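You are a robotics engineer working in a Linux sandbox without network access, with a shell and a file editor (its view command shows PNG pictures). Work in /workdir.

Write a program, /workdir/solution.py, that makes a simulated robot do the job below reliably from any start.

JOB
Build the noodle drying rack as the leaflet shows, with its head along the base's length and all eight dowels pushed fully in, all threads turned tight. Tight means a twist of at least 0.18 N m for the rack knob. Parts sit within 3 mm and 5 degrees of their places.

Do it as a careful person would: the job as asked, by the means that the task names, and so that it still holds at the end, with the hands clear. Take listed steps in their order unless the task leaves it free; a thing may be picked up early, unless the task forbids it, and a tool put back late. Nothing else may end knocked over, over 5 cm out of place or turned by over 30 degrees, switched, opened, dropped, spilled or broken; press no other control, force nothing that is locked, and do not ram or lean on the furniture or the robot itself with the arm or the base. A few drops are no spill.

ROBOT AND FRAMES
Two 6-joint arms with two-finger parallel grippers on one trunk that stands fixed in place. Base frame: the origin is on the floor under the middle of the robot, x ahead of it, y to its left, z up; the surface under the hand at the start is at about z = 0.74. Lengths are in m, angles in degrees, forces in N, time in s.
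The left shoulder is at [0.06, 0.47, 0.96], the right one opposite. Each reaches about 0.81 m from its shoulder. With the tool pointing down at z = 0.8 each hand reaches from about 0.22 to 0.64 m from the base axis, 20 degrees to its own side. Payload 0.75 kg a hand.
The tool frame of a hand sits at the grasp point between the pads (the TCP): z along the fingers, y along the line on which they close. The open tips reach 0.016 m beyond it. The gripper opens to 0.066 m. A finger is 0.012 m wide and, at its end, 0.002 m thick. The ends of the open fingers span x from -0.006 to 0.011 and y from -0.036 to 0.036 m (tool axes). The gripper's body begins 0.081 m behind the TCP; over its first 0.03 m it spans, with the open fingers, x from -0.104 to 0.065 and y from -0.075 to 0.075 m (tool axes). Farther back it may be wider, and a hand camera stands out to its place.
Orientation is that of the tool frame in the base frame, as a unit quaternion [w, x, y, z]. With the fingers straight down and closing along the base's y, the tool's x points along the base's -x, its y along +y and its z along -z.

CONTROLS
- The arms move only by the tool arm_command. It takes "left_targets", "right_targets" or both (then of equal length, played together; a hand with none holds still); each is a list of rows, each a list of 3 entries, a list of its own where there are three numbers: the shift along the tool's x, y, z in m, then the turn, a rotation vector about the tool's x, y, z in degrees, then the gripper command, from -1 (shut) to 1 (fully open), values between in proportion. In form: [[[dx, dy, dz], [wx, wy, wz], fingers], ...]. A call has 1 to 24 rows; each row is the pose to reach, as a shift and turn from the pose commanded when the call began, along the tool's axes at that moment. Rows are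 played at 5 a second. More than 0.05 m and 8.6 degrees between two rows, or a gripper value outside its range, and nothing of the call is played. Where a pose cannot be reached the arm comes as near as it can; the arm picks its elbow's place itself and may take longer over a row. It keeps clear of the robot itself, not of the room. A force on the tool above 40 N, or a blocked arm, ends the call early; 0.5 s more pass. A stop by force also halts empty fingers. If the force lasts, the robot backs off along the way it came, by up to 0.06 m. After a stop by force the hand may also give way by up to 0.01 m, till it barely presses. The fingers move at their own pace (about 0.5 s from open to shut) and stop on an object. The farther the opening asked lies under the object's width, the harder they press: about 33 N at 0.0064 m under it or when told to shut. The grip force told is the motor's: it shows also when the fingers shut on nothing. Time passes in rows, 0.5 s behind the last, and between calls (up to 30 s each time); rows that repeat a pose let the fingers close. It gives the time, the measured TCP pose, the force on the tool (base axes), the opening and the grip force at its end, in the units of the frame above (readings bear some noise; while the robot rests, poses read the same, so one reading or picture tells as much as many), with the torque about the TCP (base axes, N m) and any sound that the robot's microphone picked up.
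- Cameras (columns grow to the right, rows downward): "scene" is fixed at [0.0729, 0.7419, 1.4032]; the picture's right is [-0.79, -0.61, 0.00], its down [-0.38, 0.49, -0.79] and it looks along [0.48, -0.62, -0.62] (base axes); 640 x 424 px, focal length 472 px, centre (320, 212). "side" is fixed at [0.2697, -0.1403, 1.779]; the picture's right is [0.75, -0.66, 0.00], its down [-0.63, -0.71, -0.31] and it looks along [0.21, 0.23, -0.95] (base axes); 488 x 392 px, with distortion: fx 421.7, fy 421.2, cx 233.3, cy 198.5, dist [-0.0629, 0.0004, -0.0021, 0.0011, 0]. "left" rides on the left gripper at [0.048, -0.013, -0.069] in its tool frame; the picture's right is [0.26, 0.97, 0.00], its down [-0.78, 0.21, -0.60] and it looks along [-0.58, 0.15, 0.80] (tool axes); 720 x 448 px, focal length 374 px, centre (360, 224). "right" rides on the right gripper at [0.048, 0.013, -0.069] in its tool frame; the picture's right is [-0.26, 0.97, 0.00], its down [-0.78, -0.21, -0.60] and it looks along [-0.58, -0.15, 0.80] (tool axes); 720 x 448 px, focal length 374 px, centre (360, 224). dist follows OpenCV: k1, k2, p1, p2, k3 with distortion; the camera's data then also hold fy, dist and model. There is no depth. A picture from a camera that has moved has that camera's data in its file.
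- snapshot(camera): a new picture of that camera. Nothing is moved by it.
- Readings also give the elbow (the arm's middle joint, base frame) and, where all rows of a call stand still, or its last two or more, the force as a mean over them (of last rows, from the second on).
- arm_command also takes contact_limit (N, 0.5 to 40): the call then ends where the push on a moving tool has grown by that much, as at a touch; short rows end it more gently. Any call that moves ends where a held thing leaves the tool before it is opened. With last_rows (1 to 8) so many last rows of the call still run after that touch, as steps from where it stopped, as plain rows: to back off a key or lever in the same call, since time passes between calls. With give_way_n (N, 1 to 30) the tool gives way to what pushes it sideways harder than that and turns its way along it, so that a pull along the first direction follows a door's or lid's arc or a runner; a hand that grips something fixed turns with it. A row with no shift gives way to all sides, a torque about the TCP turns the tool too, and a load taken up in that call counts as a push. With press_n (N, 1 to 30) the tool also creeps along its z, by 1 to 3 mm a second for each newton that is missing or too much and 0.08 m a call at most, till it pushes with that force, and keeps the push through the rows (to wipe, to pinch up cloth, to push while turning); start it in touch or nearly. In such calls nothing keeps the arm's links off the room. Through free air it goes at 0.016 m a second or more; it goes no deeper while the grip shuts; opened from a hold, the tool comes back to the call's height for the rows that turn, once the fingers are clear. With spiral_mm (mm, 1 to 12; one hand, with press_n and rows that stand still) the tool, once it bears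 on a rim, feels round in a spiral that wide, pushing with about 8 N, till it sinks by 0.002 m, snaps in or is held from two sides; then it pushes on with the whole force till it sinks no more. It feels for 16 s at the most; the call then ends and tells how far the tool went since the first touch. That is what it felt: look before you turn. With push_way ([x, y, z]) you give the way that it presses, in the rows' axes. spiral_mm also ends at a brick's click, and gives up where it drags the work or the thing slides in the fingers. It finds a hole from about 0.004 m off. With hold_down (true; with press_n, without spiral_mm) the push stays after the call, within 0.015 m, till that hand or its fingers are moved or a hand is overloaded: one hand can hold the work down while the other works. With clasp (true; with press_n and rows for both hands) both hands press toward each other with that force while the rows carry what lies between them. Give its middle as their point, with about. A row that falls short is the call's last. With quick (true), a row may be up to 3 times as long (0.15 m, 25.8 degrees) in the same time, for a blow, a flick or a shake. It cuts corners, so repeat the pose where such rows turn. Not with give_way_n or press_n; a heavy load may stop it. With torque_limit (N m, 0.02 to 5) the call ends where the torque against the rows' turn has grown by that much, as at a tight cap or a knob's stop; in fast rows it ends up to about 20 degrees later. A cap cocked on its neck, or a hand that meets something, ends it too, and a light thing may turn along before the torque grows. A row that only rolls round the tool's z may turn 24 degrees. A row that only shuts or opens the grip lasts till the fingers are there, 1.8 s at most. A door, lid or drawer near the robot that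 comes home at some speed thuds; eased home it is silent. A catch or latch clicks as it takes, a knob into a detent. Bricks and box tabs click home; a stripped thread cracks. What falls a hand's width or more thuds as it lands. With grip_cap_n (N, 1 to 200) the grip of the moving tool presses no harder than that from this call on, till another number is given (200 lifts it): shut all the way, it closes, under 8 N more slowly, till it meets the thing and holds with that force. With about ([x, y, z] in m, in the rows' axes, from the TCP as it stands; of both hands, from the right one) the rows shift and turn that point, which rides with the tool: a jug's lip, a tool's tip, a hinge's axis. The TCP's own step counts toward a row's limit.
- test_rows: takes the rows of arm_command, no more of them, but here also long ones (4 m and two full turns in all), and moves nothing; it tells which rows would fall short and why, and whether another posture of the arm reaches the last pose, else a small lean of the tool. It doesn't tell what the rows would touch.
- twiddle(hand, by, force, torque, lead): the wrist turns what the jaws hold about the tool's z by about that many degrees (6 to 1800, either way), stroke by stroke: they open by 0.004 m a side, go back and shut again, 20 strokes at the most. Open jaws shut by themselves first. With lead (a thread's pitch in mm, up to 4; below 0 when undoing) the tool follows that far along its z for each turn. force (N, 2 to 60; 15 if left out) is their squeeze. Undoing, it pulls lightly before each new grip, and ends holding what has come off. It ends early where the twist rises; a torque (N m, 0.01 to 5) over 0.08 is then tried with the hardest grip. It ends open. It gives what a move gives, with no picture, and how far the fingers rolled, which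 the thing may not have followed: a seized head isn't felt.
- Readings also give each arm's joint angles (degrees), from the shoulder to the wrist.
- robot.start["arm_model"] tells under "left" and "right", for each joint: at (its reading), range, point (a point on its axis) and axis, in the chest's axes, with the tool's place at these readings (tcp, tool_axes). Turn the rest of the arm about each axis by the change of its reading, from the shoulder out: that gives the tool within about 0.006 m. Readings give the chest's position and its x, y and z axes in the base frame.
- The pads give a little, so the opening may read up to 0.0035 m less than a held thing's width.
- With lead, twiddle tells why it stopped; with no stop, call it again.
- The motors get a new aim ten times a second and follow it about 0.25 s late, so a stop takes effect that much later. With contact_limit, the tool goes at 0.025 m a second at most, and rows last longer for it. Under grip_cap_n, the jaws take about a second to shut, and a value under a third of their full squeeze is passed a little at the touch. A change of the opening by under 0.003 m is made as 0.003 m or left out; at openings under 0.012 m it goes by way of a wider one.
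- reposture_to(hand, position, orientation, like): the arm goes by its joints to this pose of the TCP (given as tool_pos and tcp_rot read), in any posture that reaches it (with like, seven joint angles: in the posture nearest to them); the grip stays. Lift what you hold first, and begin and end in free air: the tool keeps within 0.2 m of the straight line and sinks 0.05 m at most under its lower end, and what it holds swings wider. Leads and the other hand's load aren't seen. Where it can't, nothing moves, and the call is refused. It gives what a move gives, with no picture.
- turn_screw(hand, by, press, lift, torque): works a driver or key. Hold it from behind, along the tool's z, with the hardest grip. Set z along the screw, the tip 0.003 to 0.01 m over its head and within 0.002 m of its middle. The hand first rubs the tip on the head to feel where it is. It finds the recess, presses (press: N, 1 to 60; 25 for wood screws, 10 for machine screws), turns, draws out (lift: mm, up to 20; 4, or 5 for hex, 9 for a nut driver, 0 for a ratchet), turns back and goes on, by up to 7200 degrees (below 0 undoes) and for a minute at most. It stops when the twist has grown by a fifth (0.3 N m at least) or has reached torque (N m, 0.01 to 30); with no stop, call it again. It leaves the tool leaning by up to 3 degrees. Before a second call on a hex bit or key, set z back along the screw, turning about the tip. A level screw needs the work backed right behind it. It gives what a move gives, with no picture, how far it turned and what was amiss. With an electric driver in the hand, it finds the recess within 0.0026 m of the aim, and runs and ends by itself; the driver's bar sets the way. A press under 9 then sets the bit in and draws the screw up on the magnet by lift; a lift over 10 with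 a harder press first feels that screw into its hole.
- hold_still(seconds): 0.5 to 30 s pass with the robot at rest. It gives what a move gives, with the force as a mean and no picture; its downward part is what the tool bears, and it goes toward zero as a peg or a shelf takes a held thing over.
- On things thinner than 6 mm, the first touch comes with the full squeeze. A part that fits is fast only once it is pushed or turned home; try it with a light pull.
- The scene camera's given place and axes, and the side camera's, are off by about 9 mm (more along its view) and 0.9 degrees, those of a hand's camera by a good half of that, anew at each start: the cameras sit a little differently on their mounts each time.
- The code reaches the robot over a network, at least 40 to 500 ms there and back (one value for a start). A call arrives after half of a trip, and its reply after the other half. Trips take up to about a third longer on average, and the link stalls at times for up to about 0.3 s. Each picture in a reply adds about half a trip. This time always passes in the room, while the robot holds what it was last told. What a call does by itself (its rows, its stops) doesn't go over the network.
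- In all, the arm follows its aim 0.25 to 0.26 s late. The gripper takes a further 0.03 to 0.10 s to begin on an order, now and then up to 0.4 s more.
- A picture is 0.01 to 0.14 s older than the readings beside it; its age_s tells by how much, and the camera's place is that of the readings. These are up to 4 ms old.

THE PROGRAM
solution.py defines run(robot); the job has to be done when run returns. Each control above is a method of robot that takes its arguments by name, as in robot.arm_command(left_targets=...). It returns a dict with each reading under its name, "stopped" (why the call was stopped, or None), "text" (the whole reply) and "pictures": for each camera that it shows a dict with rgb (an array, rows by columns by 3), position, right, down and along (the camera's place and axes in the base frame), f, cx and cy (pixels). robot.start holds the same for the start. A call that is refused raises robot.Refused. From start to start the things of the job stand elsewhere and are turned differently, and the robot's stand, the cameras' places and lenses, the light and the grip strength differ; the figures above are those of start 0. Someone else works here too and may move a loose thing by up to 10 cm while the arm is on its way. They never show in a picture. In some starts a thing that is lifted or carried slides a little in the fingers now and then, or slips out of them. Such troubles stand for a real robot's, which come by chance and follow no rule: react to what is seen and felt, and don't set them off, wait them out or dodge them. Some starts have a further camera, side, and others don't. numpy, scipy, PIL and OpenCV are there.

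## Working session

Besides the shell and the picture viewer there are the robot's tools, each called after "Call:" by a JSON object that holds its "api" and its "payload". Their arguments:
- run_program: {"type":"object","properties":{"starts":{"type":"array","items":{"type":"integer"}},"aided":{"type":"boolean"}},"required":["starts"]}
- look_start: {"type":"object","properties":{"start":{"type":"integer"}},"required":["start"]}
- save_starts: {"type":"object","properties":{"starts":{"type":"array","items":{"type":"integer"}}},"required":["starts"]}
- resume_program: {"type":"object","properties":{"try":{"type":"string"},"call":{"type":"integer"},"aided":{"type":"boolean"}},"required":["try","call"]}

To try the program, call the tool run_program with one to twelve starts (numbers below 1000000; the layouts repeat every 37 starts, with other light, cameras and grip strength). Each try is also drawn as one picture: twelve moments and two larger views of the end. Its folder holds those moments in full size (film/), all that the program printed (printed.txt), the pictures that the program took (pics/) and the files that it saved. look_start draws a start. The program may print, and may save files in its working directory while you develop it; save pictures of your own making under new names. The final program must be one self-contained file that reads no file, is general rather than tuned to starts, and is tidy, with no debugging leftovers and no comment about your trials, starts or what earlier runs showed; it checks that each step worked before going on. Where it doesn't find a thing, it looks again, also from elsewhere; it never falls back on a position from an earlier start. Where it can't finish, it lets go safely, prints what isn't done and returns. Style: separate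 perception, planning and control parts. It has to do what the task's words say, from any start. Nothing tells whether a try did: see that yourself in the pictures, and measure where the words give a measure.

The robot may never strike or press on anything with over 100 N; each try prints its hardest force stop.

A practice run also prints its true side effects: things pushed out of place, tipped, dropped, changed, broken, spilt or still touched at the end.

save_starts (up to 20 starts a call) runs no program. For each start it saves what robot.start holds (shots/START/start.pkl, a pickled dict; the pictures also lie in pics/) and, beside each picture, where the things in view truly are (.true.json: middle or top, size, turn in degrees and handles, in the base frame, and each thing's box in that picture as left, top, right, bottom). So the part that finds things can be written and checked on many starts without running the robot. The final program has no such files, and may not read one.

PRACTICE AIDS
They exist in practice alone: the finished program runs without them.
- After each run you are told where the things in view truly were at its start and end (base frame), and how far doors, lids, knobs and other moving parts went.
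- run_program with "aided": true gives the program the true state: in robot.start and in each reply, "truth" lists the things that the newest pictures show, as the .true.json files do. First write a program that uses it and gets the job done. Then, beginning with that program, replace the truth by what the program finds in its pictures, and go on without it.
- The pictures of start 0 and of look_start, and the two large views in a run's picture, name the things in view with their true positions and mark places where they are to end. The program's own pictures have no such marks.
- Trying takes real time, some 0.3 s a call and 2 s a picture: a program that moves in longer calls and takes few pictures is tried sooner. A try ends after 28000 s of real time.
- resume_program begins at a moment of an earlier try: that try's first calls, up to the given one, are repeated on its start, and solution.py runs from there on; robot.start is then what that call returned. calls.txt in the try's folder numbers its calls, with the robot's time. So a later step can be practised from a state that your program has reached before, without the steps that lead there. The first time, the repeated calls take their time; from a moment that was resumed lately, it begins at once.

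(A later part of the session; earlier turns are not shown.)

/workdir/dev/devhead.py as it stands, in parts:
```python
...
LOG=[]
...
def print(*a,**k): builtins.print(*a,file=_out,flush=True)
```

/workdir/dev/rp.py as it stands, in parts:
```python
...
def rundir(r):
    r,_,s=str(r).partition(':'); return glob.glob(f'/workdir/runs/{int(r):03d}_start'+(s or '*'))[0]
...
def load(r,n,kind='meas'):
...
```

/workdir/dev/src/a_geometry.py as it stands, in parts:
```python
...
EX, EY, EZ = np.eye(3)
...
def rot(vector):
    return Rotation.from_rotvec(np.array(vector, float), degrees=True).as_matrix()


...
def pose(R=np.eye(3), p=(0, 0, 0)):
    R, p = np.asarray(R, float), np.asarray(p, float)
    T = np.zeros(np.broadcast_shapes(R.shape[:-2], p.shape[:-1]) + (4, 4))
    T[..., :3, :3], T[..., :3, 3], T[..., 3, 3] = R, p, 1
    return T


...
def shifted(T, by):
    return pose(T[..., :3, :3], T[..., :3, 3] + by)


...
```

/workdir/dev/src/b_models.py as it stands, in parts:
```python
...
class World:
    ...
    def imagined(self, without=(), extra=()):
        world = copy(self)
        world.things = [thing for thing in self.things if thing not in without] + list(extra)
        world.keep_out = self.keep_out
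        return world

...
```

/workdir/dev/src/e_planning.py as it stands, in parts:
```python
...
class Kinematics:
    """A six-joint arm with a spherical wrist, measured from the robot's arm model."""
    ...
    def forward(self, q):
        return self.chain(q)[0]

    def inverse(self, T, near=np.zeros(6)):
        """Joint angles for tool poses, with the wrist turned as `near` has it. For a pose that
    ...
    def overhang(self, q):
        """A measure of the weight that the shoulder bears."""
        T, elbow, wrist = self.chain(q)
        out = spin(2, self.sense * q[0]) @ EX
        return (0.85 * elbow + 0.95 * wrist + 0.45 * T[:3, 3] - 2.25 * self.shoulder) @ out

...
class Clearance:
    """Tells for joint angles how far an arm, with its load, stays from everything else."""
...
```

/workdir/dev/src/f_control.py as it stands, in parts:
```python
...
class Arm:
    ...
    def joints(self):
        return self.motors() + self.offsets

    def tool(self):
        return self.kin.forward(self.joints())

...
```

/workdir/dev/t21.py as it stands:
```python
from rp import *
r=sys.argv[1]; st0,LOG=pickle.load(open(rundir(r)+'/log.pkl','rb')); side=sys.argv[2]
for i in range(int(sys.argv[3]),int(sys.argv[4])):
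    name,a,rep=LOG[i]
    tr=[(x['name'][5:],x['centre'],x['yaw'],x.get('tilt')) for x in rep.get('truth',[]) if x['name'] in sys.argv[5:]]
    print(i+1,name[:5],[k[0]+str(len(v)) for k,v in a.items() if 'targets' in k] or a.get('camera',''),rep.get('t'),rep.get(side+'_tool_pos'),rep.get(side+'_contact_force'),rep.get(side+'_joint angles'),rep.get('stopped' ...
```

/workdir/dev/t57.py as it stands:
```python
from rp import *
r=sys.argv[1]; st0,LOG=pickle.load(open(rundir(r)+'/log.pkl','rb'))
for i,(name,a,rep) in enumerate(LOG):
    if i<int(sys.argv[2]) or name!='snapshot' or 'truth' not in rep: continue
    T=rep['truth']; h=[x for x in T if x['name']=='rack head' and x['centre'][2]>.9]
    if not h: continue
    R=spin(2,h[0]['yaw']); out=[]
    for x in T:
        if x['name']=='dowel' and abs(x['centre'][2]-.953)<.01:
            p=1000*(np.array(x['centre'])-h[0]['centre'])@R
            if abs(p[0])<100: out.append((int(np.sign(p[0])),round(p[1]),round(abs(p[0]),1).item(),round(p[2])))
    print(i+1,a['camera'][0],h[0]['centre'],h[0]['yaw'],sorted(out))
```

```bash
cd /workdir/dev; python t21.py 45:48 right 617 634 | cut -c1-220; sed -n 286,304p src/e_planning.py; cat rp.py; ls /workdir/runs/045_start48/view_6[12]* /workdir/runs/045_start48/view_63*
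```

```text
618 snaps right None None None None  []
619 arm_c ['r22'] 1480.2 [0.4499, -0.3349, 0.8304] [-0.4, 0.9, 0.9] [-0.5, 34.8, 0.0, 98.7, 46.4, 73.2, -134.7]  
620 snaps right None None None None  []
621 arm_c ['r10'] 1483.7 [0.4399, -0.2984, 0.7917] [-1.0, 0.3, 1.5] [4.3, 39.1, 0.0, 100.7, 50.9, 66.8, -137.3]  
622 arm_c ['r5'] 1485.5 [0.4398, -0.2978, 0.7925] [-2.7, -1.1, 0.1] [4.4, 39.1, 0.0, 100.4, 50.7, 67.2, -137.2]  
623 snaps right None None None None  []
624 arm_c ['r9'] 1488.9 [0.4341, -0.2753, 0.7718] [1.0, -0.1, -0.2] [7.3, 41.8, 0.0, 100.7, 53.8, 64.1, -138.6]  
625 arm_c ['r5'] 1490.6 [0.4325, -0.2761, 0.7727] [1.0, 0.5, -2.7] [7.3, 41.5, 0.0, 101.1, 53.6, 63.9, -138.8]  
626 snaps right None None None None  []
627 arm_c ['r3'] 1493.0 [0.4327, -0.2762, 0.773] [1.7, -0.5, -0.3] [7.3, 41.5, 0.0, 101.1, 53.7, 63.9, -138.7]  
628 arm_c ['r9'] 1495.6 [0.4298, -0.2771, 0.8243] [5.2, 2.1, -9.1] [7.5, 33.9, 0.0, 102.1, 50.3, 68.1, -132.0]  
629 arm_c ['r8'] 1498.0 [0.4828, -0.2353, 0.9617] [3.6, 1.6, -1.4] [16.5, 31.5, 0.0, 69.2, 31.6, 89.7, -107.9]  
630 snaps right None None None None  []
631 arm_c ['l24'] 1504.3 [0.4826, -0.2352, 0.9627] [2.4, 1.1, -1.6] [16.5, 31.4, 0.0, 69.2, 31.7, 89.7, -107.9]  
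632 arm_c ['l12'] 1507.5 [0.4825, -0.2352, 0.9632] [3.4, -0.2, -1.3] [16.5, 31.4, 0.0, 69.2, 31.7, 89.7, -107.9]  
633 snaps left None None None None  []
634 arm_c ['l7'] 1511.0 [0.4825, -0.2351, 0.9636] [2.4, 1.5, -0.8] [16.5, 31.3, 0.0, 69.2, 31.7, 89.7, -107.9]  
    grip = grips[thing.shape]
    rolled = angle_between(grip.alike[:, :3, 2], EZ) / 40 if thing.shape is DOWEL else np.zeros(len(grip.alike))
    return hold_costs(arm, grip, thing.T @ grip.alike, LIFT, world) + grip.costs + rolled[:, None] ** 2


def least_pick_cost(world, thing):
    return min(pick_costs(arm, thing, world).min() for arm in world.arms)


def seating_costs(arm, seat, world=None):
    """The cost of each hold for bringing a part into a seat."""
    costs = hold_costs(arm, GRIPS[seat.shape], seat.place() @ seat.alike, -seat.hover * seat.way, world).min(0)
    return costs + (0 if arm.side in seat.sides else np.inf)


def plan_grasp(world, thing, seat):
    """The best arm and hold for bringing a thing to a seat."""
    grasps, grip = [], GRIPS[thing.shape]
    for arm in world.arms:
# replay of saved measurements
from dv import *
SH={x.name:x for x in World.COUNTS}
def rundir(r):
    r,_,s=str(r).partition(':'); return glob.glob(f'/workdir/runs/{int(r):03d}_start'+(s or '*'))[0]
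def front(d): return pickle.load(open(d+'/front.pkl','rb')) if glob.glob(d+'/front.pkl') else pickle.load(open('/workdir/dev/fronts.pkl','rb')).get(int(d.split('start')[1]))
class StillArm(Arm):
    def motors(s): return s.q
    def gap(s): return s.g
def load(r,n,kind='meas'):
    d=rundir(r); ws,vs,idx,hands,arms=pickle.load(open(f'{d}/{kind}_{n}.pkl','rb'))
    st0=pickle.load(open(sorted(glob.glob(d+'/state_*.pkl'))[0],'rb'))[0]
    link=ReplayLink(st0); A={}
    for h in('left','right'):
        a=A[h]=StillArm(link,h); a.offsets,a.mount,a.g,T=arms[h]; a.q=a.kin.inverse(T)-a.offsets
    W=World(list(A.values())); W.front=front(d)
    for name,T,local,h,fitted,lost in ws:
        t=Thing(SH[name],local); t.holder=A.get(h); W.things.append(t); W.fitted+=[t]*(fitted>0); W.lost+=[t]*lost
    V=[]
    for k,T in vs:
        png,f,c,m,g,side=pickle.load(open(f'{d}/view_{k}.pkl','rb')); a=A[side]; q,g0=a.q,a.g; a.q,a.g=m,g
        v=View(a,dict(rgb=cv2.imdecode(png,1),f=f,cx=c[0]+.5,cy=c[1]+.5),np.zeros(3)); v.n=k; a.q,a.g=q,g0; V.append(v)
    things=[W.things[i] for i in idx]
    H=[h for a in W.arms for h in a.hand() if any(np.abs(h[1]-T).max()<1e-4 for T in hands)]
    return W,V,things,H
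def crop(im,v,p,half=60,scale=1.5):
    c=((v.project(p)+.5)*scale).astype(int); h=int(half*scale); im=np.pad(im,((h,h),(h,h),(0,0)))
    c=np.clip(c,0,[im.shape[1]-2*h,im.shape[0]-2*h]); return im[c[1]:c[1]+2*h,c[0]:c[0]+2*h]
def gam(im,g=.6): return (255*(im/255.)**g).astype(np.uint8)
def state(r,i):
    d=rundir(r); st0,_,n,arms,ws=pickle.load(open(f'{d}/state_{i}.pkl','rb')); link=ReplayLink(st0); A={}
    for h,x in zip(('left','right'),arms):
        a=A[h]=StillArm(link,h); a.offsets,a.mount,a.aim,a.trim,a.opening=x[:5]; a.q=a.aim; a.g=a.opening or .011
    W=World(list(A.values())); W.front=front(d)
    for name,T,local,h,fitted,lost in ws:
        t=Thing(SH[name],local); t.holder=A.get(h); W.things.append(t); W.fitted+=[t]*(fitted>0); W.lost+=[t]*lost
    return W
/workdir/runs/045_start48/view_61.pkl
/workdir/runs/045_start48/view_618.pkl
/workdir/runs/045_start48/view_620.pkl
/workdir/runs/045_start48/view_623.pkl
/workdir/runs/045_start48/view_626.pkl
/workdir/runs/045_start48/view_630.pkl
/workdir/runs/045_start48/view_633.pkl
/workdir/runs/045_start48/view_635.pkl
```

```bash
cd /workdir/dev; export OMP_NUM_THREADS=1; cat > t58.py <<'E'
from rp import *
W,V,things,H=load('45:48',626)
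a=W.arms[1]; T=a.tool(); c=Clearance(a,W.imagined([things[0]]),0.012,False,True)
for dz in np.arange(0,.061,.01): print(round(dz,2),(1000*c(a.kin.inverse(shifted(T,dz*EZ),a.joints()),0.7)).round(1))
E
python t58.py; sed -n '/^== 14/,$p' /workdir/runs/045_start15/out.txt | cut -c1-240; grep -n -B8 -A3 "seems to have been moved" /workdir/runs/045_start4/out.txt /workdir/runs/045_start12/out.txt | cut -c1-240
```

```text
0.0 [6.3]
0.01 [2.9]
0.02 [-7.1]
0.03 [-17.1]
0.04 [-27.1]
0.05 [-30.4]
0.06 [-24.9]
== 14 dowel 4 into the right side call 744 t=1614.1 real 1440
   [746] measure dowel 67/67x11/11 d=[-0.1 -1.1  0.7] 0.2deg dowel rest 66/74x29/37 d=[ 0.4  0.  -0.2] 0.3deg relerr [ 1.4  1.5 -1.7]
   [748] measure dowel 71/71x10/10 d=[-0.4 -0.4 -0.5] 0.1deg
   [758] measure dowel 65/65x8/8 d=[-0.6 -0.9 -0.4] 0.1deg
   [744-760] take dowel right cost 0.0 gap 0.0107
   [765] measure head 72/91x23/37 d=[-1.2  0.5  0. ] 0.3deg dowel 113/114x24/25 d=[ 0.1 -1.3 -3.2] 0.3deg relerr [ 3.5 -1.8 -1.2]
   [760-765] present [45.37  6.25]
   [767] measure head 81/85x40/41 d=[ 0.1 -0.1  0.8] 0.2deg
dowel 4 into the right side: the left hand does not get to its place
   [781] measure head 97/138x55/84 d=[ 1.1 -0.8  0.1] 0.2deg dowel 99/99x14/14 d=[0.5 1.8 1.2] 0.7deg relerr [2.1 1.  0.5]
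   [777-781] present [42.51  1.81]
   [783] measure head 77/87x32/40 d=[-0.7  0.4  0.8] 0.2deg
dowel 4 into the right side: the left hand does not get to its place
   [807] measure head 109/143x62/86 d=[ 0.1 -0.3 -0.1] 0.2deg dowel 101/107x14/19 d=[-0.7 -0.1 -0.8] 0.8deg relerr [ 1.2  1.4 -0.4]
   [802-807] present [44.76  0.93]
   [809] measure head 70/82x25/35 d=[-1.   0.8  0.9] 0.3deg
dowel 4 into the right side: the left hand does not get to its place
   [828] measure head 111/138x67/84 d=[-0.3 -0.4 -0. ] 0.3deg dowel 103/104x18/19 d=[ 0.5 -0.6  0.1] 0.4deg relerr [ 2.5  0.9 -0.6]
   [823-828] present [45.66  1.72]
   [830] measure head 72/83x29/38 d=[-0.6  0.8  1. ] 0.2deg
   [851-852] advance want 18 got [16.99  0.73]
   [860] press 18.3 | 3:6.3 3:17.4 3:21.6 3:23.0 6:23.7 9:22.4 12:22.7 12:23.0 | drift [ 3.  22.3  4.1]
   [863] STOP a move was stopped: stopped in row 9 (left hand): the force on the tool passed its limit at 40 N (the readings are from after the stop); the commanded pose is now the measured one
dowel 4 into the right side: a move was stopped: stopped in row 9 (left hand): the force on the tool passed its limit at 40 N (the readings are from after the stop); the commanded pose is now the measured one
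   [867] measure head 53/62x26/34 d=[1.4 2.4 0.1] 1.3deg
   [863-867] check_dowel True 0.0
== 15 the hands clear call 867 t=1878.6 real 1643
The rack is built.
/workdir/runs/045_start4/out.txt-35-== 4 the head onto the post call 139 t=396.1 real 345
/workdir/runs/045_start4/out.txt-36-   [141] measure head 95/96x19/20 d=[0.3 0.4 1.3] 0.2deg
/workdir/runs/045_start4/out.txt-37-   [143] measure head 97/98x20/20 d=[ 0.2 -0.2 -0.2] 0.2deg
/workdir/runs/045_start4/out.txt-38-   [145] measure head 78/78x8/8 d=[ 0.3 -0.1 -0.1] 0.1deg
/workdir/runs/045_start4/out.txt-39-   [139-147] take head right cost 0.7 gap 0.0513
/workdir/runs/045_start4/out.txt-40-   [153] measure post 86/114x19/30 d=[-0.5  0.   0.5] 0.9deg head 362/410x219/232 d=[-1.6  0.4 -0.9] 0.7deg relerr [0.6 0.4 0.2]
/workdir/runs/045_start4/out.txt-41-   [147-153] present [58.16  0.3 ]
/workdir/runs/045_start4/out.txt-42-   [158] measure post 16/40x0/7 d=[-0.7  0.6  0.1] 0.2deg
/workdir/runs/045_start4/out.txt:43:the head onto the post: the post seems to have been moved
/workdir/runs/045_start4/out.txt-44-   [165] measure post 66/94x12/25 d=[-0.1  0.3 -1. ] 0.5deg head 386/428x218/226 d=[-0.2  0.1 -1.3] 0.1deg relerr [1.  0.1 0.2]
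/workdir/runs/045_start4/out.txt-45-   [159-165] present [58.21  0.99]
/workdir/runs/045_start4/out.txt-46-   [168-169] advance want 22 got [20.09  0.49]
--
/workdir/runs/045_start12/out.txt-45-== 4 the head onto the post call 175 t=445.0 real 424
/workdir/runs/045_start12/out.txt-46-   [179] measure head 100/100x20/20 d=[-0.   0.9  2.1] 0.2deg
/workdir/runs/045_start12/out.txt-47-   [181] measure head 102/102x20/20 d=[ 0.1 -0.6  0.2] 0.1deg
/workdir/runs/045_start12/out.txt-48-   [183] measure head 103/103x20/20 d=[-0.7 -1.3  0.2] 0.1deg
/workdir/runs/045_start12/out.txt-49-   [175-185] take head right cost 0.9 gap 0.0514
/workdir/runs/045_start12/out.txt-50-   [191] measure post 56/79x22/31 d=[-1.6  0.6 -0.4] 0.5deg head 429/442x245/247 d=[-0.3 -0.7 -1.9] 0.2deg relerr [-0.3 -0.3 -0.1]
/workdir/runs/045_start12/out.txt-51-   [185-191] present [57.89  2.89]
/workdir/runs/045_start12/out.txt-52-   [195] measure post 24/35x1/6 d=[ 0.5 -0.3  0.8] 0.1deg
/workdir/runs/045_start12/out.txt:53:the head onto the post: the post seems to have been moved
/workdir/runs/045_start12/out.txt-54-   [202] measure post 65/85x24/30 d=[-0.7 -0.1  2.8] 0.9deg head 481/491x247/248 d=[-0.4  0.6  3.3] 0.2deg relerr [0.1 0.4 1.2]
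/workdir/runs/045_start12/out.txt-55-   [196-202] present [60.16  1.33]
/workdir/runs/045_start12/out.txt-56-   [203-204] advance want 22 got [21.77  0.45]
```

```bash
cd /workdir/dev; cat src/d_survey.py
```

```text
CELL = 0.004
MAP_X, MAP_Y = np.arange(0.16, 0.95, CELL), np.arange(-0.68, 0.68, CELL)
PROBE_HEIGHTS = {BASE: (0.005, 0.032), POST: (0.005, 0.025), HEAD: (0.003, 0.028), KNOB: (0.004, 0.02),
                 DOWEL: (0.004, 0.008), REST: (0.002, 0.006), LEAFLET: (0.002, 0.006)}
MISTAKABLE = {POST: pose(spin(2, (0, 180)), [(0, 0, 0), (-0.017, 0, 0)]), REST: turns(2, (0, 90)),
              BASE: turns(2, (0, 90))}


def ground_plan(views, shape, scenery, raised=0.0):
    """For each cell of the table: 1 where the shape's material stands, -1 where the ground is bare.
    Without a shape, all that is not table counts."""
    total, weights = 0, 0.3
    cells = np.column_stack(grid(MAP_X, MAP_Y, [TABLE_Z + raised])).reshape(len(MAP_X), -1, 3)
    for view in views:
        pine, walnut, red, dark, table, wood = np.moveaxis(view.looks, -1, 0)
        material = {KNOB: red, DOWEL: pine, LEAFLET: 1 - table - dark - wood - red, None: 1 - table}.get(shape, wood)
        maps = np.dstack([material, table + walnut * (shape is DOWEL), view.unhidden(scenery)])
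        maps = cv2.copyMakeBorder(maps, 1, 1, 1, 1, cv2.BORDER_CONSTANT)
        filled, bare, seen = np.moveaxis([view.sample(view.project(cells + height * EZ) + 1, maps)
                                          for height in PROBE_HEIGHTS.get(shape, [0])], -1, 0)
        away = cells - view.T[:3, 3]
        weight = seen.min(0) * (away[..., 2] / dot(away, away)) ** 2
        total, weights = total + weight * (filled.min(0) - bare.max(0)), weights + weight
    return (total / weights).astype(np.float32)


def table_front(views, scenery):
    """The table's near edge, as a pose whose x axis points onto the table."""
    columns = np.flatnonzero(np.abs(MAP_Y) < 0.45)
    off_table = ground_plan(views, None, scenery).cumsum(0)
    x, yaw = grid(np.arange(0.19, 0.42, CELL), np.arange(-3, 3.1, 0.5))
    rows = np.searchsorted(MAP_X, x[:, None] - np.radians(yaw)[:, None] * MAP_Y[columns])
    best = off_table[rows, columns].sum(1).argmax()
    return level(x[best] + CELL, 0, TABLE_Z, yaw[best])


def footprint_template(shape, yaw):
    """Weights that add up what lies under a shape's footprint and take off what lies around it."""
    half = max(norm(corner[:2]) for box in shape.boxes for corner in box) + 0.02
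    steps = np.arange(-int(half / CELL), int(half / CELL) + 1) * CELL
    points = (np.column_stack(grid(steps, steps, [0])) @ spin(2, yaw))[:, :2]
    outside = np.min([np.maximum(low[:2] - points, points - high[:2]).max(1) for low, high in shape.boxes], 0)
    inner, outer = np.clip(-outside / CELL + 0.3, 0, 1), (outside > 0.003) & (outside < 0.016)
    return (inner / inner.sum() - outer / outer.sum()).reshape(len(steps), -1).astype(np.float32) / 2


def likely_poses(views, shape, scenery=(), count=3, least=0.45, raised=0.0):
    """The best places for a shape on the table, or raised above it, each with its score."""
    plan, z = ground_plan(views, shape, scenery, raised), TABLE_Z + raised + MIDDLE_HEIGHT[shape]
    yaws = {KNOB: [0], LEAFLET: np.arange(-40, 41, 4), POST: np.arange(0, 360, 4)}.get(shape, np.arange(0, 180, 4))
    scores = np.array([cv2.filter2D(plan, -1, footprint_template(shape, yaw), borderType=cv2.BORDER_CONSTANT)
                       for yaw in yaws])
    best, turn, found = scores.max(0), scores.argmax(0), []
    while len(found) < count and best.max() > least:
        i, j = np.unravel_index(best.argmax(), best.shape)
        found.append((best[i, j], level(MAP_X[i], MAP_Y[j], z, yaws[turn[i, j]])))
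        best[np.hypot(*np.meshgrid(MAP_Y - MAP_Y[j], MAP_X - MAP_X[i])) < (0.025 if shape is DOWEL else 0.07)] = -1
    return found


def lying_doubt(metres, degrees):
    return doubt((metres, metres, 0.0015), (0.4, 0.4, degrees))


def fit_lying(views, shape, T, scenery):
    """Fits a shape that lies on the table near a pose; a rest is fitted with its dowels."""
    body = Body(shape, T, lying_doubt(0.008, 0.01 if shape is KNOB else 5))
    bodies = [body] + [Body(DOWEL, T @ place, doubt((0.008, 0.008, 0.0015), (0.01, 0.4, 5), T[:3, :3]))
                       for place in DOWELS_ON_REST if shape is REST]
    return fit(views, bodies, scenery, reaches=(12, 8, 6, 4, 3, 3))


def best_views(views, T, scenery, count=4):
    """The views that show the most of what lies around a pose, from near by."""
    points = T[:3, 3] + SIGNS * (0.05, 0.05, 0) + 0.02 * EZ
    worth = np.array([view.shows(points, scenery).mean() / norm(view.T[:3, 3] - T[:3, 3]) ** 2 for view in views])
    return [views[i] for i in np.argsort(-worth)[:count] if worth[i] > 0]


def identify(views, shape, scenery, count):
    """Up to `count` things of a shape that lie on the table, as fitted bodies."""
    found = []
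    for _, T in likely_poses(views, shape, scenery, count + 2):
        nearest = best_views(views, T, scenery)
        fits = [fit_lying(nearest, shape, T @ turn, scenery) for turn in MISTAKABLE.get(shape, [np.eye(4)])]
        body = max(fits, key=lambda bodies: agreement(bodies[:1]))[0]
        if body.confirmed() and len(found) < count:
            found.append(body)
    return found


class Sighting:
    """A thing's pose as one picture shows it, for calibration."""

    def __init__(self, view, thing, scenery, metres, degrees):
        eye = view.T[:3, 3] - thing.T[:3, 3]
        body = Body(thing.shape, thing.T, doubt(0.015, 3, pivot=eye))
        if metres > 0.002:
            body.T = search([view], thing.shape, thing.T, doubt(metres, degrees, pivot=eye), scenery)
        fit([view], [body], scenery, reaches=(12, 6, 4, 3, 3) if metres > 0.002 else (4, 3, 3))
        self.view, self.thing, self.good = view, thing, body.confirmed(40, 0.7)
        self.seen = inv(view.T) @ body.T
        self.whiten = inv(np.linalg.cholesky(body.covariance + doubt(0.0003, 0.07, pivot=eye)))


def calibrate(arms, sightings):
    """Finds the joints' offsets, the cameras' mounts and the poses of the sighted things that
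    make all sightings agree. Returns how far each sighting is off, in standard deviations."""
    things = list(dict.fromkeys(sighting.thing for sighting in sightings))
    starts = np.array([thing.T for thing in things])
    by_arm = np.array([arms.index(sighting.view.arm) for sighting in sightings])
    of_thing = [things.index(sighting.thing) for sighting in sightings]
    motors, seen, whiten = (np.array(values) for values in zip(*[
        (sighting.view.motors, sighting.seen, sighting.whiten) for sighting in sightings]))
    scales = np.r_[np.tile([2.5] * 6 + [0.004] * 3 + [0.35] * 3, len(arms)), np.tile([0.05, 0.05, 10], len(things))]

    def unpack(x):
        of_arms, of_things = np.split(x * scales, [12 * len(arms)])
        nudges = np.insert(of_things.reshape(-1, 3), [2, 2, 2], 0, 1)
        return [(y[:6], nudged(CAMERA_MOUNT[arm.side], y[6:]))
                for arm, y in zip(arms, of_arms.reshape(-1, 12))], nudged(starts, nudges)

    def misses(x):
        models, poses = unpack(x)
        cameras = np.array([arm.kin.forward(motors + offsets) @ mount for arm, (offsets, mount) in zip(arms, models)])
        off = difference(cameras[by_arm, range(len(seen))] @ seen, poses[of_thing])
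        return (whiten @ off[..., None])[..., 0]

    x, weights = np.zeros(len(scales)), np.full(len(seen), 0.3)
    for tolerance in (20, 10, 5, 4, 4):
        x = least_squares(lambda x: np.r_[(misses(x) * weights[:, None]).ravel(), x], x, method='lm', max_nfev=600).x
        weights = 1 / (1 + (norm(misses(x)) / tolerance) ** 2)
    models, poses = unpack(x)
    for arm, (offsets, mount) in zip(arms, models):
        arm.offsets, arm.mount = offsets, mount
    for thing, T in zip(things, poses):
        thing.T = T
    return norm(misses(x))


def calibrate_on(world, views, things, metres, degrees):
    """Calibrates the arms on the things that the views show. Tells whether they all agree."""
    sightings = [Sighting(view, thing, world.scenery([thing]), metres, degrees) for view, thing in product(views, things)
                 if view.shows(thing.T[None, :3, 3])[0] and norm(view.T[:3, 3] - thing.T[:3, 3]) < 0.6]
    sightings = [sighting for sighting in sightings if sighting.good]
    if not sightings:
        return False
    agreeing = [sighting.view.arm for sighting, off in zip(sightings, calibrate(world.arms, sightings)) if off < 6]
    for view in views:
        view.relocate()
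    return len(agreeing) > 0.7 * len(sightings) and min(map(agreeing.count, world.arms)) >= 4


def is_new_dowel(body, views, scenery, lengths):
    """Whether a fitted dowel is a real one: its ends are found, and pine shows along it where no
    other pine is known to be. Over all views, so many of its lengths must be seen."""
    axis, looks = apply(body.T, DOWEL.balls()[:, :3]), []
    for view in views:
        eye = view.T[:3, 3]
        clear = view.shows(axis, scenery) & (cast(scenery, eye, axis - eye)[1] != PINE)
        looks += list(view.sample(view.project(axis)[None], view.material_map(PINE, 0.5))[0, clear])
    return body.confirmed(20) and body.ends_found(0.5) and len(looks) > lengths * len(axis) and np.mean(looks) > 0.23


def find_on_rest(world, views, rest):
    """Looks for dowels in the places of a rest that are not known to be taken."""
    known = [thing for thing in world.on_rest(rest) if thing not in world.lost]
    scenery = world.scenery([rest, *known])
    nearest = best_views(views, rest.T, scenery)
    body, *dowels = fit_lying(nearest, REST, rest.T, scenery)
    for dowel in dowels if body.confirmed() else ():
        T = levelled(dowel.T, MIDDLE_HEIGHT[REST] + DOWELS_ON_REST[0, 2, 3])
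        taken = any(norm(thing.T[:3, 3] - T[:3, 3]) < 0.025 for thing in known)
        if world.missing(DOWEL) and not taken and is_new_dowel(dowel, nearest, scenery, 0.5):
            world.place(DOWEL, T)


def find_stray_dowel(world, views):
    """Looks for a dowel that has fallen: on the table, on a rest or on other dowels, level or not."""
    scenery, found = world.scenery(), []
    for raised in (0, 0.011, 0.022, 0.033):
        for _, T in likely_poses(views, DOWEL, world.scenery(world.all(REST)), 3, 0.2, raised):
            nearest, covariance = best_views(views, T, scenery), doubt((0.02, 0.003, 0.005), (0.01, 9, 4), T[:3, :3])
            for guess in (T, search(nearest, DOWEL, T, covariance, scenery)):
                body, = fit(nearest, [Body(DOWEL, T, covariance, guess)], scenery, reaches=(8, 6, 4, 3, 3))
                if is_new_dowel(body, nearest, scenery, 1.1):
                    found.append([body])
    for body, in sorted(found, key=agreement)[-1:]:
        world.place(DOWEL, body.T)


def find_missing(world, views):
    """Looks in the views for the things that the world lacks."""
    for shape in filter(world.missing, world.COUNTS):
        if shape is LEAFLET:
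            for _, T in likely_poses(views, LEAFLET, world.scenery(), 1, 0.25):
                world.place(LEAFLET, T)
        elif shape is DOWEL:
            for rest in world.all(REST):
                if rest not in world.lost:
                    find_on_rest(world, views, rest)
            for _ in range(min(world.missing(DOWEL), 2)):
                find_stray_dowel(world, views)
        else:
            for body in identify(views, shape, world.scenery(), world.missing(shape)):
                world.place(shape, levelled(body.T, MIDDLE_HEIGHT[shape]))


def expected_body(thing):
    """A thing with the doubt that it is subject to, in a hand or at rest."""
    if thing.holder:
        return Body(thing.shape, thing.T, doubt((0.004, 0.001, 0.004), (1, 4, 1), thing.holder.tool()[:3, :3]))
    leaning = thing.shape is DOWEL and abs(thing.T[2, 0]) > 0.04
    return Body(thing.shape, thing.T if leaning else straightened(thing.T), doubt((0.005, 0.005, 0.003), (0.7, 0.7, 3)))


def measure(world, views, things, hands=()):
    """Fits things in close views, once from where they are expected and once after a rough search
    for the first two. A held thing whose ends are not found may have slid along its length, which
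    is tried too. Gives the bodies that suit the pictures best."""
    scenery = world.scenery(things) + list(hands)
    direct, searched = ([expected_body(thing) for thing in things] for _ in range(2))
    for body in searched[:2]:
        others = [(other.shape, other.T) for other in searched if other is not body]
        body.T = search(views, body.shape, body.T, 2 * body.covariance, scenery + others)
    fits = [max((fit(views, bodies, scenery) for bodies in (direct, searched)), key=agreement)]
    for i, body in enumerate(fits[0]):
        for slid in (-0.016, -0.008, 0.008, 0.016) if things[i].holder and not body.ends_found() else ():
            bodies = [expected_body(thing) for thing in things]
            bodies[i].T = bodies[i].expected = bodies[i].T @ pose(p=slid * EX)
            if sum(fit(views, bodies, scenery)[i].crosswise) > 1.3 * sum(body.crosswise) + 2:
                fits.append(bodies)
    return max(fits, key=agreement)


def stand_out(world, view, seat):
    """How far the dowel that sticks in a seat is short of home; None if the view does not tell."""
    home = seat.place()
    mouth = seat.leading_end(seat.depth) - home[:3, 3]
    covariance = doubt((0.01, 0.0001, 0.0001), (0.01, 1.5, 1.5), home[:3, :3], mouth)
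    scenery = world.scenery([seat.part])
    guesses = (home, search([view], DOWEL, home, covariance, scenery))
    body, = max((fit([view], [Body(DOWEL, home, covariance, T)], scenery) for T in guesses), key=agreement)
    if body.confirmed(24) and body.ends_found(0.55) and sum(body.crosswise) >= 4:
        return seat.offset(body.T)[0]
    return None
```

```bash
cd /workdir/dev; python t21.py 45:15 left 764 780 | cut -c1-200; echo; python t21.py 45:15 left 828 866 | cut -c1-200; python t57.py 45:15 740 | cut -c1-200 | awk 'NR%4==0'
```

```text
765 snaps left None None None None  []
766 arm_c ['l20'] 1661.8 [0.5167, -0.0118, 1.013] [-7.0, 6.7, -2.9] [39.8, 41.1, 0.0, 47.3, 28.2, 55.5, -60.6]  
767 snaps left None None None None  []
768 arm_c ['l9'] 1665.0 [0.5193, -0.0534, 0.9812] [5.5, -6.0, 0.5] [42.6, 52.4, 0.0, 32.5, 25.9, 57.8, -56.2]  
769 arm_c ['l5'] 1666.7 [0.5209, -0.0522, 0.9907] [-15.2, 13.3, -4.1] [42.5, 52.7, 0.0, 30.2, 25.5, 59.5, -55.5]  
770 arm_c ['l5'] 1668.4 [0.5217, -0.0525, 0.9768] [5.6, -5.5, 1.5] [42.5, 53.3, 0.0, 31.4, 25.5, 58.4, -55.6]  
771 arm_c ['l6'] 1670.2 [0.5205, -0.0526, 0.9966] [-6.1, 6.3, -2.5] [42.5, 52.3, 0.0, 30.1, 25.6, 59.3, -55.6]  
772 arm_c ['l7'] 1672.3 [0.5213, -0.0522, 0.9788] [-12.0, 9.4, -3.6] [42.5, 53.1, 0.0, 31.3, 25.4, 58.6, -55.7]  
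773 arm_c ['l6'] 1674.2 [0.521, -0.053, 0.9746] [18.5, -17.1, 2.1] [42.5, 52.9, 0.0, 32.5, 26.0, 57.6, -56.3]  
774 arm_c ['l6'] 1676.0 [0.5212, -0.0524, 0.9958] [-12.2, 11.4, -3.9] [42.5, 52.0, 0.0, 30.8, 25.5, 58.7, -55.8]  
775 arm_c ['l7'] 1678.1 [0.5208, -0.0529, 0.9757] [12.0, -11.5, 2.8] [42.5, 53.6, 0.0, 30.8, 25.6, 59.0, -55.5]  
776 arm_c ['l6'] 1680.0 [0.5204, -0.0516, 0.9903] [-9.6, 8.4, -4.4] [42.5, 51.4, 0.0, 32.8, 25.7, 57.7, -56.5]  
777 arm_c ['l10'] 1682.7 [0.518, -0.0359, 1.0391] [-11.9, 9.4, -4.5] [41.4, 48.2, 0.0, 29.7, 25.5, 63.5, -55.4]  
778 arm_c ['r5'] 1684.3 [0.5182, -0.0355, 1.0398] [-11.0, 8.1, -4.8] [41.3, 48.2, 0.0, 29.5, 25.5, 63.5, -55.4]  
779 snaps right None None None None  []
780 arm_c ['l24'] 1690.2 [0.4456, -0.0644, 1.0587] [11.1, -13.6, 4.9] [51.9, 37.7, 0.0, 43.4, 8.8, 57.7, 21.9]  

829 arm_c ['l19'] 1799.2 [0.5157, -0.0182, 1.0145] [1.2, -0.6, 1.4] [40.3, 41.8, 0.0, 46.2, 28.0, 55.2, -59.7]  
830 snaps left None None None None  []
831 arm_c ['l9'] 1802.3 [0.5208, -0.0531, 0.991] [-0.1, 1.1, 1.1] [42.5, 52.6, 0.0, 30.3, 25.8, 59.1, -55.6]  
832 arm_c ['l6'] 1804.2 [0.5212, -0.0512, 0.9703] [-4.5, 5.4, -3.2] [42.5, 53.1, 0.0, 32.7, 25.6, 57.8, -55.4]  
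833 arm_c ['l7'] 1806.2 [0.5199, -0.0513, 0.994] [-11.3, 10.8, -3.2] [42.5, 51.2, 0.0, 32.6, 25.9, 57.9, -56.0]  
834 arm_c ['l6'] 1808.1 [0.521, -0.0526, 0.9697] [14.5, -13.6, 1.8] [42.6, 53.4, 0.0, 32.4, 25.7, 57.8, -55.9]  
835 arm_c ['l7'] 1810.2 [0.5196, -0.052, 0.9917] [-8.5, 7.1, -4.8] [42.5, 51.9, 0.0, 31.6, 25.7, 58.7, -55.5]  
836 arm_c ['l6'] 1812.1 [0.5203, -0.0526, 0.9793] [11.7, -9.3, 2.7] [42.5, 52.4, 0.0, 32.7, 25.9, 57.6, -55.9]  
837 arm_c ['l5'] 1813.8 [0.5208, -0.0507, 0.9869] [-12.6, 11.1, -3.8] [42.5, 52.2, 0.0, 31.6, 25.3, 58.8, -55.1]  
838 arm_c ['l8'] 1816.4 [0.5218, -0.0603, 0.9737] [12.6, -10.4, 1.4] [43.0, 57.6, 0.0, 23.6, 24.7, 61.8, -53.5]  
839 arm_c ['l8'] 1818.7 [0.5201, -0.0599, 0.9755] [17.8, -16.2, 1.9] [43.0, 55.5, 0.0, 27.6, 25.6, 59.6, -54.9]  
840 arm_c ['l9'] 1821.2 [0.5193, -0.0595, 0.9918] [-9.6, 9.4, -1.5] [43.0, 55.6, 0.0, 24.2, 24.7, 62.0, -53.3]  
841 arm_c ['l7'] 1823.3 [0.5209, -0.0588, 0.9778] [-7.3, 8.1, -4.2] [42.9, 56.1, 0.0, 25.8, 24.9, 61.0, -54.0]  
842 arm_c ['l8'] 1825.6 [0.5225, -0.0601, 0.999] [6.3, -6.6, 2.1] [42.9, 55.0, 0.0, 24.7, 24.8, 60.7, -53.8]  
843 arm_c ['l10'] 1828.3 [0.5192, -0.0603, 0.979] [-11.6, 9.9, -2.5] [43.1, 56.1, 0.0, 25.5, 24.9, 61.1, -54.1]  
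844 arm_c ['l7'] 1830.4 [0.5213, -0.0592, 0.9931] [-12.5, 11.9, -3.0] [42.9, 55.7, 0.0, 24.0, 24.6, 61.7, -53.5]  
845 arm_c ['l7'] 1832.6 [0.5209, -0.0603, 0.9797] [-2.4, 3.1, 0.1] [42.9, 56.6, 0.0, 24.4, 25.0, 61.5, -54.1]  
846 arm_c ['l7'] 1834.8 [0.5221, -0.0603, 0.9841] [9.3, -9.0, 0.9] [42.9, 56.5, 0.0, 24.0, 24.8, 61.5, -54.0]  
847 arm_c ['r5'] 1836.4 [0.5215, -0.0596, 0.9819] [12.0, -11.8, 1.0] [42.9, 56.5, 0.0, 24.3, 24.8, 61.5, -54.0]  
848 arm_c ['r5'] 1838.1 [0.5215, -0.0595, 0.982] [10.3, -9.8, 0.9] [42.9, 56.5, 0.0, 24.3, 24.8, 61.5, -54.0]  
849 arm_c ['r8'] 1840.5 [0.5215, -0.0593, 0.9822] [8.8, -8.1, 0.2] [42.9, 56.4, 0.0, 24.4, 24.8, 61.5, -54.0]  
850 arm_c ['r5'] 1842.1 [0.5215, -0.0592, 0.9823] [7.0, -7.5, 0.3] [42.9, 56.4, 0.0, 24.4, 24.8, 61.5, -54.0]  
851 arm_c ['r5'] 1843.8 [0.5215, -0.0593, 0.9826] [8.2, -6.9, -0.1] [42.9, 56.3, 0.0, 24.5, 24.8, 61.5, -54.0]  
852 arm_c ['r8'] 1846.1 [0.5215, -0.0592, 0.9829] [7.2, -6.8, -0.2] [42.9, 56.3, 0.0, 24.5, 24.8, 61.6, -54.0]  
853 arm_c ['r3', 'l3'] 1847.3 [0.5185, -0.0616, 0.9863] [-10.1, 9.1, -3.5] [43.2, 56.0, 0.0, 24.5, 24.9, 61.6, -53.7]  
854 arm_c ['r3', 'l3'] 1848.8 [0.5184, -0.0628, 0.9934] [1.8, -2.1, 3.0] [43.2, 56.6, 0.0, 22.4, 25.0, 62.5, -53.6]  
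855 arm_c ['r3', 'l3'] 1850.1 [0.5208, -0.0588, 0.9744] [-8.9, 6.4, -2.8] [42.9, 57.0, 0.0, 24.2, 24.6, 62.0, -53.7]  
856 arm_c ['r3', 'l3'] 1851.3 [0.5221, -0.0579, 0.9602] [16.4, -15.7, 1.4] [42.8, 58.4, 0.0, 23.8, 24.3, 62.3, -53.1]  
857 arm_c ['r3', 'l3'] 1852.6 [0.5216, -0.0567, 0.9664] [20.5, -14.6, 1.6] [42.8, 56.3, 0.0, 27.1, 24.6, 60.5, -54.0]  
858 arm_c ['r3', 'l3'] 1853.9 [0.522, -0.0552, 0.9777] [-1.5, 9.9, -3.7] [42.7, 55.5, 0.0, 26.6, 24.6, 61.0, -53.8]  
859 arm_c ['r3', 'l3'] 1855.2 [0.5228, -0.0559, 0.989] [-8.9, 18.8, -2.8] [42.7, 55.1, 0.0, 25.7, 24.7, 61.1, -53.9]  
860 arm_c ['r6', 'l6'] 1857.0 [0.5221, -0.0588, 0.9919] [-11.4, 11.3, -2.2] [42.8, 56.2, 0.0, 23.2, 24.7, 62.3, -53.3]  
861 arm_c ['r3'] 1859.3 [0.5221, -0.059, 0.9922] [-8.7, 8.9, -1.5] [42.8, 56.2, 0.0, 23.1, 24.7, 62.3, -53.3]  
862 arm_c ['l11'] 1861.8 [0.5175, -0.0406, 1.0292] [-8.8, 7.1, -6.3] [41.8, 53.3, 0.0, 21.0, 24.0, 68.5, -51.5] stopped in row 9 (left hand): the force on the tool passed its limit at 40 N (the readin
863 repos  1862.6 [0.5176, -0.041, 1.0352] [4.2, -3.9, 3.0] [41.8, 52.7, 0.0, 21.4, 24.2, 67.9, -51.5]  
864 arm_c ['l24'] 1868.1 [0.5328, 0.3041, 1.1296] [12.7, -4.0, 4.3] [13.8, 11.2, 0.0, 67.3, 14.4, 75.1, -27.3]  
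865 arm_c ['l24'] 1873.6 [0.3447, 0.498, 1.1213] [2.7, 0.5, 0.9] [-9.6, -25.2, 0.0, 105.1, 5.8, 81.4, -6.5]  
866 arm_c ['r21'] 1878.6 [0.3446, 0.4978, 1.1213] [2.7, 0.9, 3.1] [-9.6, -25.2, 0.0, 105.1, 5.8, 81.4, -6.5]  
758 r [0.437, -0.105, 0.955] -86.0 [(-1, -86, 83.2, -2), (-1, -34, 82.6, -2), (-1, 38, 82.6, -2), (-1, 87, 82.1, -2), (1, -87, 83.1, -2), (1, -35, 83.8, -2), (1, 36, 83.7, -2)]
779 r [0.437, -0.105, 0.955] -86.0 [(-1, -86, 83.2, -2), (-1, -34, 82.6, -2), (-1, 38, 82.6, -2), (-1, 87, 82.1, -2), (1, -87, 83.1, -2), (1, -35, 83.8, -2), (1, 36, 83.7, -2)]
807 l [0.437, -0.105, 0.955] -86.0 [(-1, -86, 83.2, -2), (-1, -34, 82.6, -2), (-1, 38, 82.6, -2), (-1, 87, 82.1, -2), (1, -87, 83.1, -2), (1, -35, 83.8, -2), (1, 36, 83.7, -2)]
830 l [0.437, -0.105, 0.955] -86.0 [(-1, -86, 82.2, -2), (-1, -34, 82.6, -2), (-1, 35, 82.8, -2), (-1, 87, 83.1, -2), (1, -87, 83.1, -2), (1, -35, 83.8, -2), (1, 36, 83.7, -2)]
```

View /workdir/runs/045_start15/film.png

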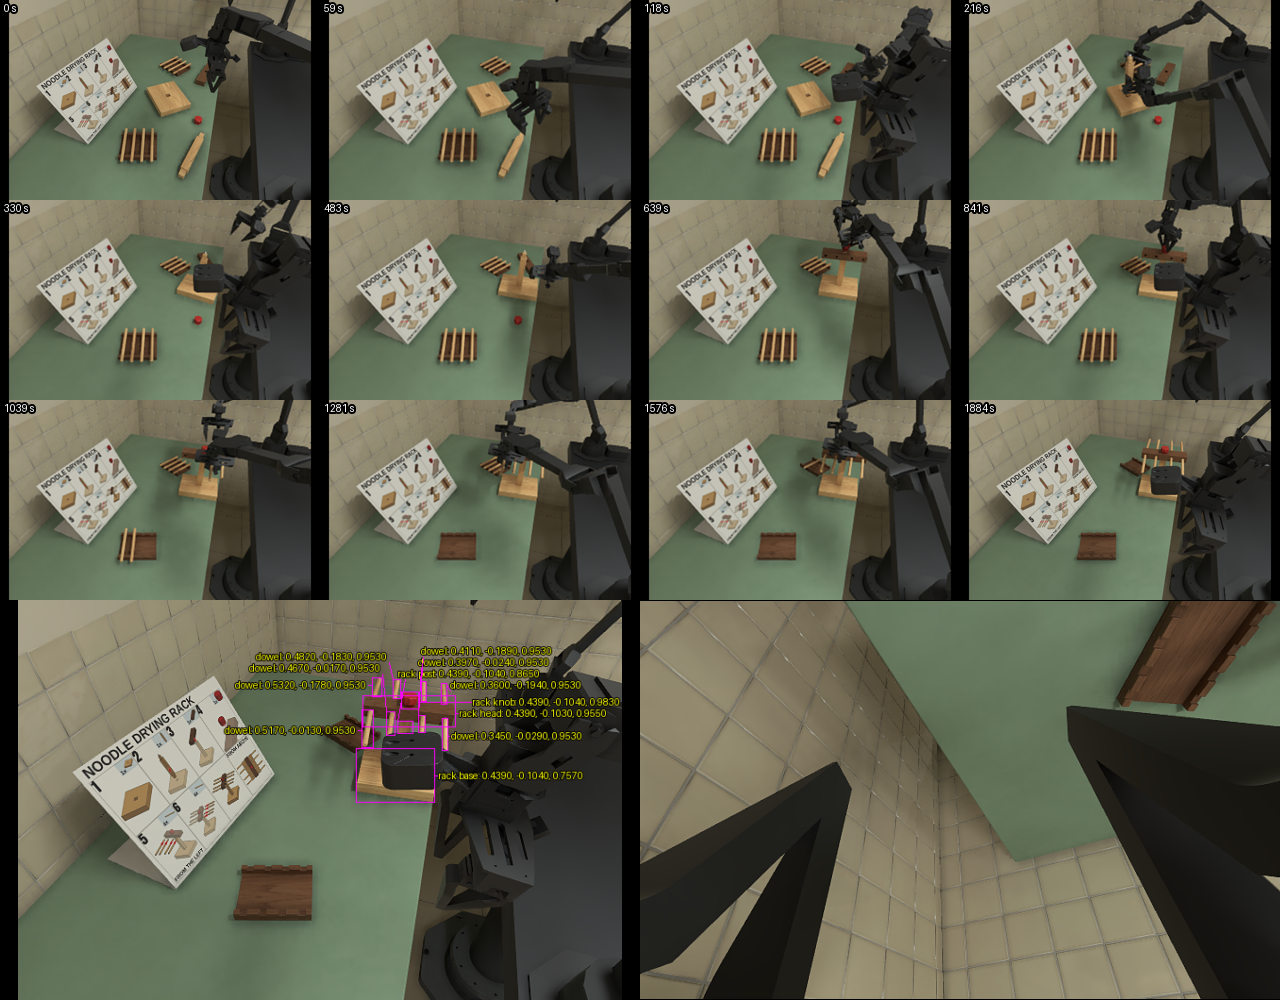

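```bash
cd /workdir/dev; export OMP_NUM_THREADS=1; cat > t59.py <<'E'
from rp import *
np.set_printoptions(precision=2,suppress=True,linewidth=200)
r,side,i0,lo,hi=sys.argv[1],sys.argv[2],int(sys.argv[3]),int(sys.argv[4]),int(sys.argv[5])
d=rundir(r); st0,LOG=pickle.load(open(d+'/log.pkl','rb')); _,_,n0,arms,ws=pickle.load(open(f'{d}/state_{i0}.pkl','rb'))
kin=Kinematics(st0,side); aim=arms[side=='right'][2]; print('offsets',arms[side=='right'][0],'trim',arms[side=='right'][3])
for i in range(n0,hi):
    name,a,rep=LOG[i]
    if name=='reposture_to' and a['hand']==side: aim=np.delete(a['like'],2)
    if name=='arm_command' and side+'_targets' in a:
        T=kin.forward(aim); A=[]
        for s,w,g in a[side+'_targets']: aim=kin.inverse(T@pose(rot(w),s),aim); A.append(aim)
        A=np.array(A); q=np.array(rep[side+'_joint angles'])[Kinematics.USED]
        if i>=lo: print(i+1,'sh',A[-6:,1],'->',q[1],' el',A[-6:,2],'->',q[2],'oh',round(kin.overhang(q),2))
E
python t59.py 45:15 left 14 765 778;python t59.py 45:15 left 14 828 862 | tail -32
```

```text
offsets [ 0.93  0.45  0.07 -5.37  3.39  6.38] trim [-0.31  0.26 -0.13  0.26 -0.01 -0.11]
766 sh [39.79 40.46 40.46 40.46 40.46 39.58] -> 41.1  el [47.65 47.68 47.68 47.68 47.68 47.41] -> 47.3 oh 1.02
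768 sh [49.22 52.09 52.09 52.09 52.09 51.17] -> 52.4  el [35.02 30.63 30.63 30.63 30.63 30.89] -> 32.5 oh 1.09
769 sh [52.45 52.45 52.45 52.45 51.54] -> 52.7  el [30.07 30.07 30.07 30.07 30.33] -> 30.2 oh 1.09
770 sh [52.49 52.49 52.49 52.49 51.57] -> 53.3  el [31.19 31.19 31.19 31.19 30.92] -> 31.4 oh 1.09
771 sh [50.63 49.68 49.68 49.68 49.68 50.6 ] -> 52.3  el [30.58 30.23 30.23 30.23 30.23 30.5 ] -> 30.1 oh 1.09
772 sh [52.23 52.56 52.56 52.56 52.56 51.64] -> 53.1  el [30.96 31.28 31.28 31.28 31.28 31.01] -> 31.3 oh 1.09
773 sh [50.76 49.88 49.88 49.88 49.88 50.79] -> 52.9  el [30.63 30.24 30.24 30.24 30.24 30.51] -> 32.5 oh 1.09
774 sh [49.88 49.8  49.8  49.8  49.8  50.72] -> 52.0  el [30.66 29.9  29.9  29.9  29.9  30.17] -> 30.8 oh 1.09
775 sh [52.32 52.77 52.77 52.77 52.77 51.85] -> 53.6  el [30.31 30.29 30.29 30.29 30.29 30.29] -> 30.8 oh 1.09
776 sh [50.83 49.81 49.81 49.81 49.81 50.73] -> 51.4  el [30.48 30.67 30.67 30.67 30.67 30.4 ] -> 32.8 oh 1.08
777 sh [46.21 45.76 45.76 45.76 45.76 46.66] -> 48.2  el [30.28 29.6  29.6  29.6  29.6  29.86] -> 29.7 oh 1.06
offsets [ 0.93  0.45  0.07 -5.37  3.39  6.38] trim [-0.31  0.26 -0.13  0.26 -0.01 -0.11]
829 sh [40.89 41.25 41.25 41.25 41.25 40.37] -> 41.8  el [46.43 46.7  46.7  46.7  46.7  46.43] -> 46.2 oh 1.02
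831 sh [49.5  52.07 52.07 52.07 52.07 51.16] -> 52.6  el [34.99 31.15 31.15 31.15 31.15 31.42] -> 30.3 oh 1.09
832 sh [51.66 52.16 52.16 52.16 52.16 51.24] -> 53.1  el [31.92 32.42 32.42 32.42 32.42 32.15] -> 32.7 oh 1.09
833 sh [49.56 49.33 49.33 49.33 49.33 50.24] -> 51.2  el [32.01 31.32 31.32 31.32 31.32 31.59] -> 32.6 oh 1.08
834 sh [51.26 52.29 52.29 52.29 52.29 51.37] -> 53.4  el [31.28 30.97 30.97 30.97 30.97 31.24] -> 32.4 oh 1.09
835 sh [49.69 49.36 49.36 49.36 49.36 50.27] -> 51.9  el [31.2  30.62 30.62 30.62 30.62 30.88] -> 31.6 oh 1.09
836 sh [51.26 52.24 52.24 52.24 52.24 51.33] -> 52.4  el [30.94 30.99 30.99 30.99 30.99 30.99] -> 32.7 oh 1.09
837 sh [52.32 52.32 52.32 52.32 51.4 ] -> 52.2  el [30.61 30.61 30.61 30.61 30.88] -> 31.6 oh 1.09
838 sh [54.71 55.74 55.74 55.74 55.74 54.82] -> 57.6  el [26.08 24.2  24.2  24.2  24.2  24.47] -> 23.6 oh 1.11
839 sh [52.98 52.64 52.64 52.64 52.64 53.56] -> 55.5  el [25.21 25.44 25.44 25.44 25.44 25.17] -> 27.6 oh 1.1
840 sh [55.3  55.4  55.4  55.4  55.4  54.48] -> 55.6  el [24.95 24.32 24.32 24.32 24.32 24.59] -> 24.2 oh 1.1
841 sh [55.44 55.56 55.56 55.56 55.56 54.64] -> 56.1  el [25.18 25.37 25.37 25.37 25.37 25.1 ] -> 25.8 oh 1.1
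842 sh [52.91 52.88 52.88 52.88 52.88 53.8 ] -> 55.0  el [24.58 24.27 24.27 24.27 24.27 24.54] -> 24.7 oh 1.1
843 sh [55.67 55.86 55.86 55.86 55.86 54.93] -> 56.1  el [25.16 25.21 25.21 25.21 25.21 24.94] -> 25.5 oh 1.1
844 sh [54.53 54.53 54.53 54.53 54.53 54.53] -> 55.7  el [24.42 24.11 24.11 24.11 24.11 24.37] -> 24.0 oh 1.1
845 sh [55.75 55.85 55.85 55.85 55.85 54.93] -> 56.6  el [24.95 25.21 25.21 25.21 25.21 24.94] -> 24.4 oh 1.11
846 sh [53.24 53.04 53.04 53.04 53.04 53.96] -> 56.5  el [24.46 24.41 24.41 24.41 24.41 24.68] -> 24.0 oh 1.11
853 sh [54.32 54.67 54.67] -> 56.0  el [24.47 24.26 24.26] -> 24.5 oh 1.1
854 sh [55.06 55.44 55.44] -> 56.6  el [23.65 23.04 23.04] -> 22.4 oh 1.1
855 sh [55.81 56.17 56.17] -> 57.0  el [22.92 22.8  22.8 ] -> 24.2 oh 1.11
856 sh [55.92 55.66 55.66] -> 58.4  el [23.   23.19 23.19] -> 23.8 oh 1.11
857 sh [54.76 53.86 53.86] -> 56.3  el [24.08 24.98 24.98] -> 27.1 oh 1.11
858 sh [53.52 53.18 53.18] -> 55.5  el [25.08 25.19 25.19] -> 26.6 oh 1.1
859 sh [53.18 53.18 53.18] -> 55.1  el [25.42 25.64 25.64] -> 25.7 oh 1.1
860 sh [53.48 53.78 54.08 54.37 54.67 54.67] -> 56.2  el [25.38 25.11 24.84 24.57 24.3  24.3 ] -> 23.2 oh 1.1
862 sh [51.05 50.97 50.97 50.97 50.97 51.88] -> 53.3  el [20.81 19.42 19.42 19.42 19.42 19.68] -> 21.0 oh 1.08
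```

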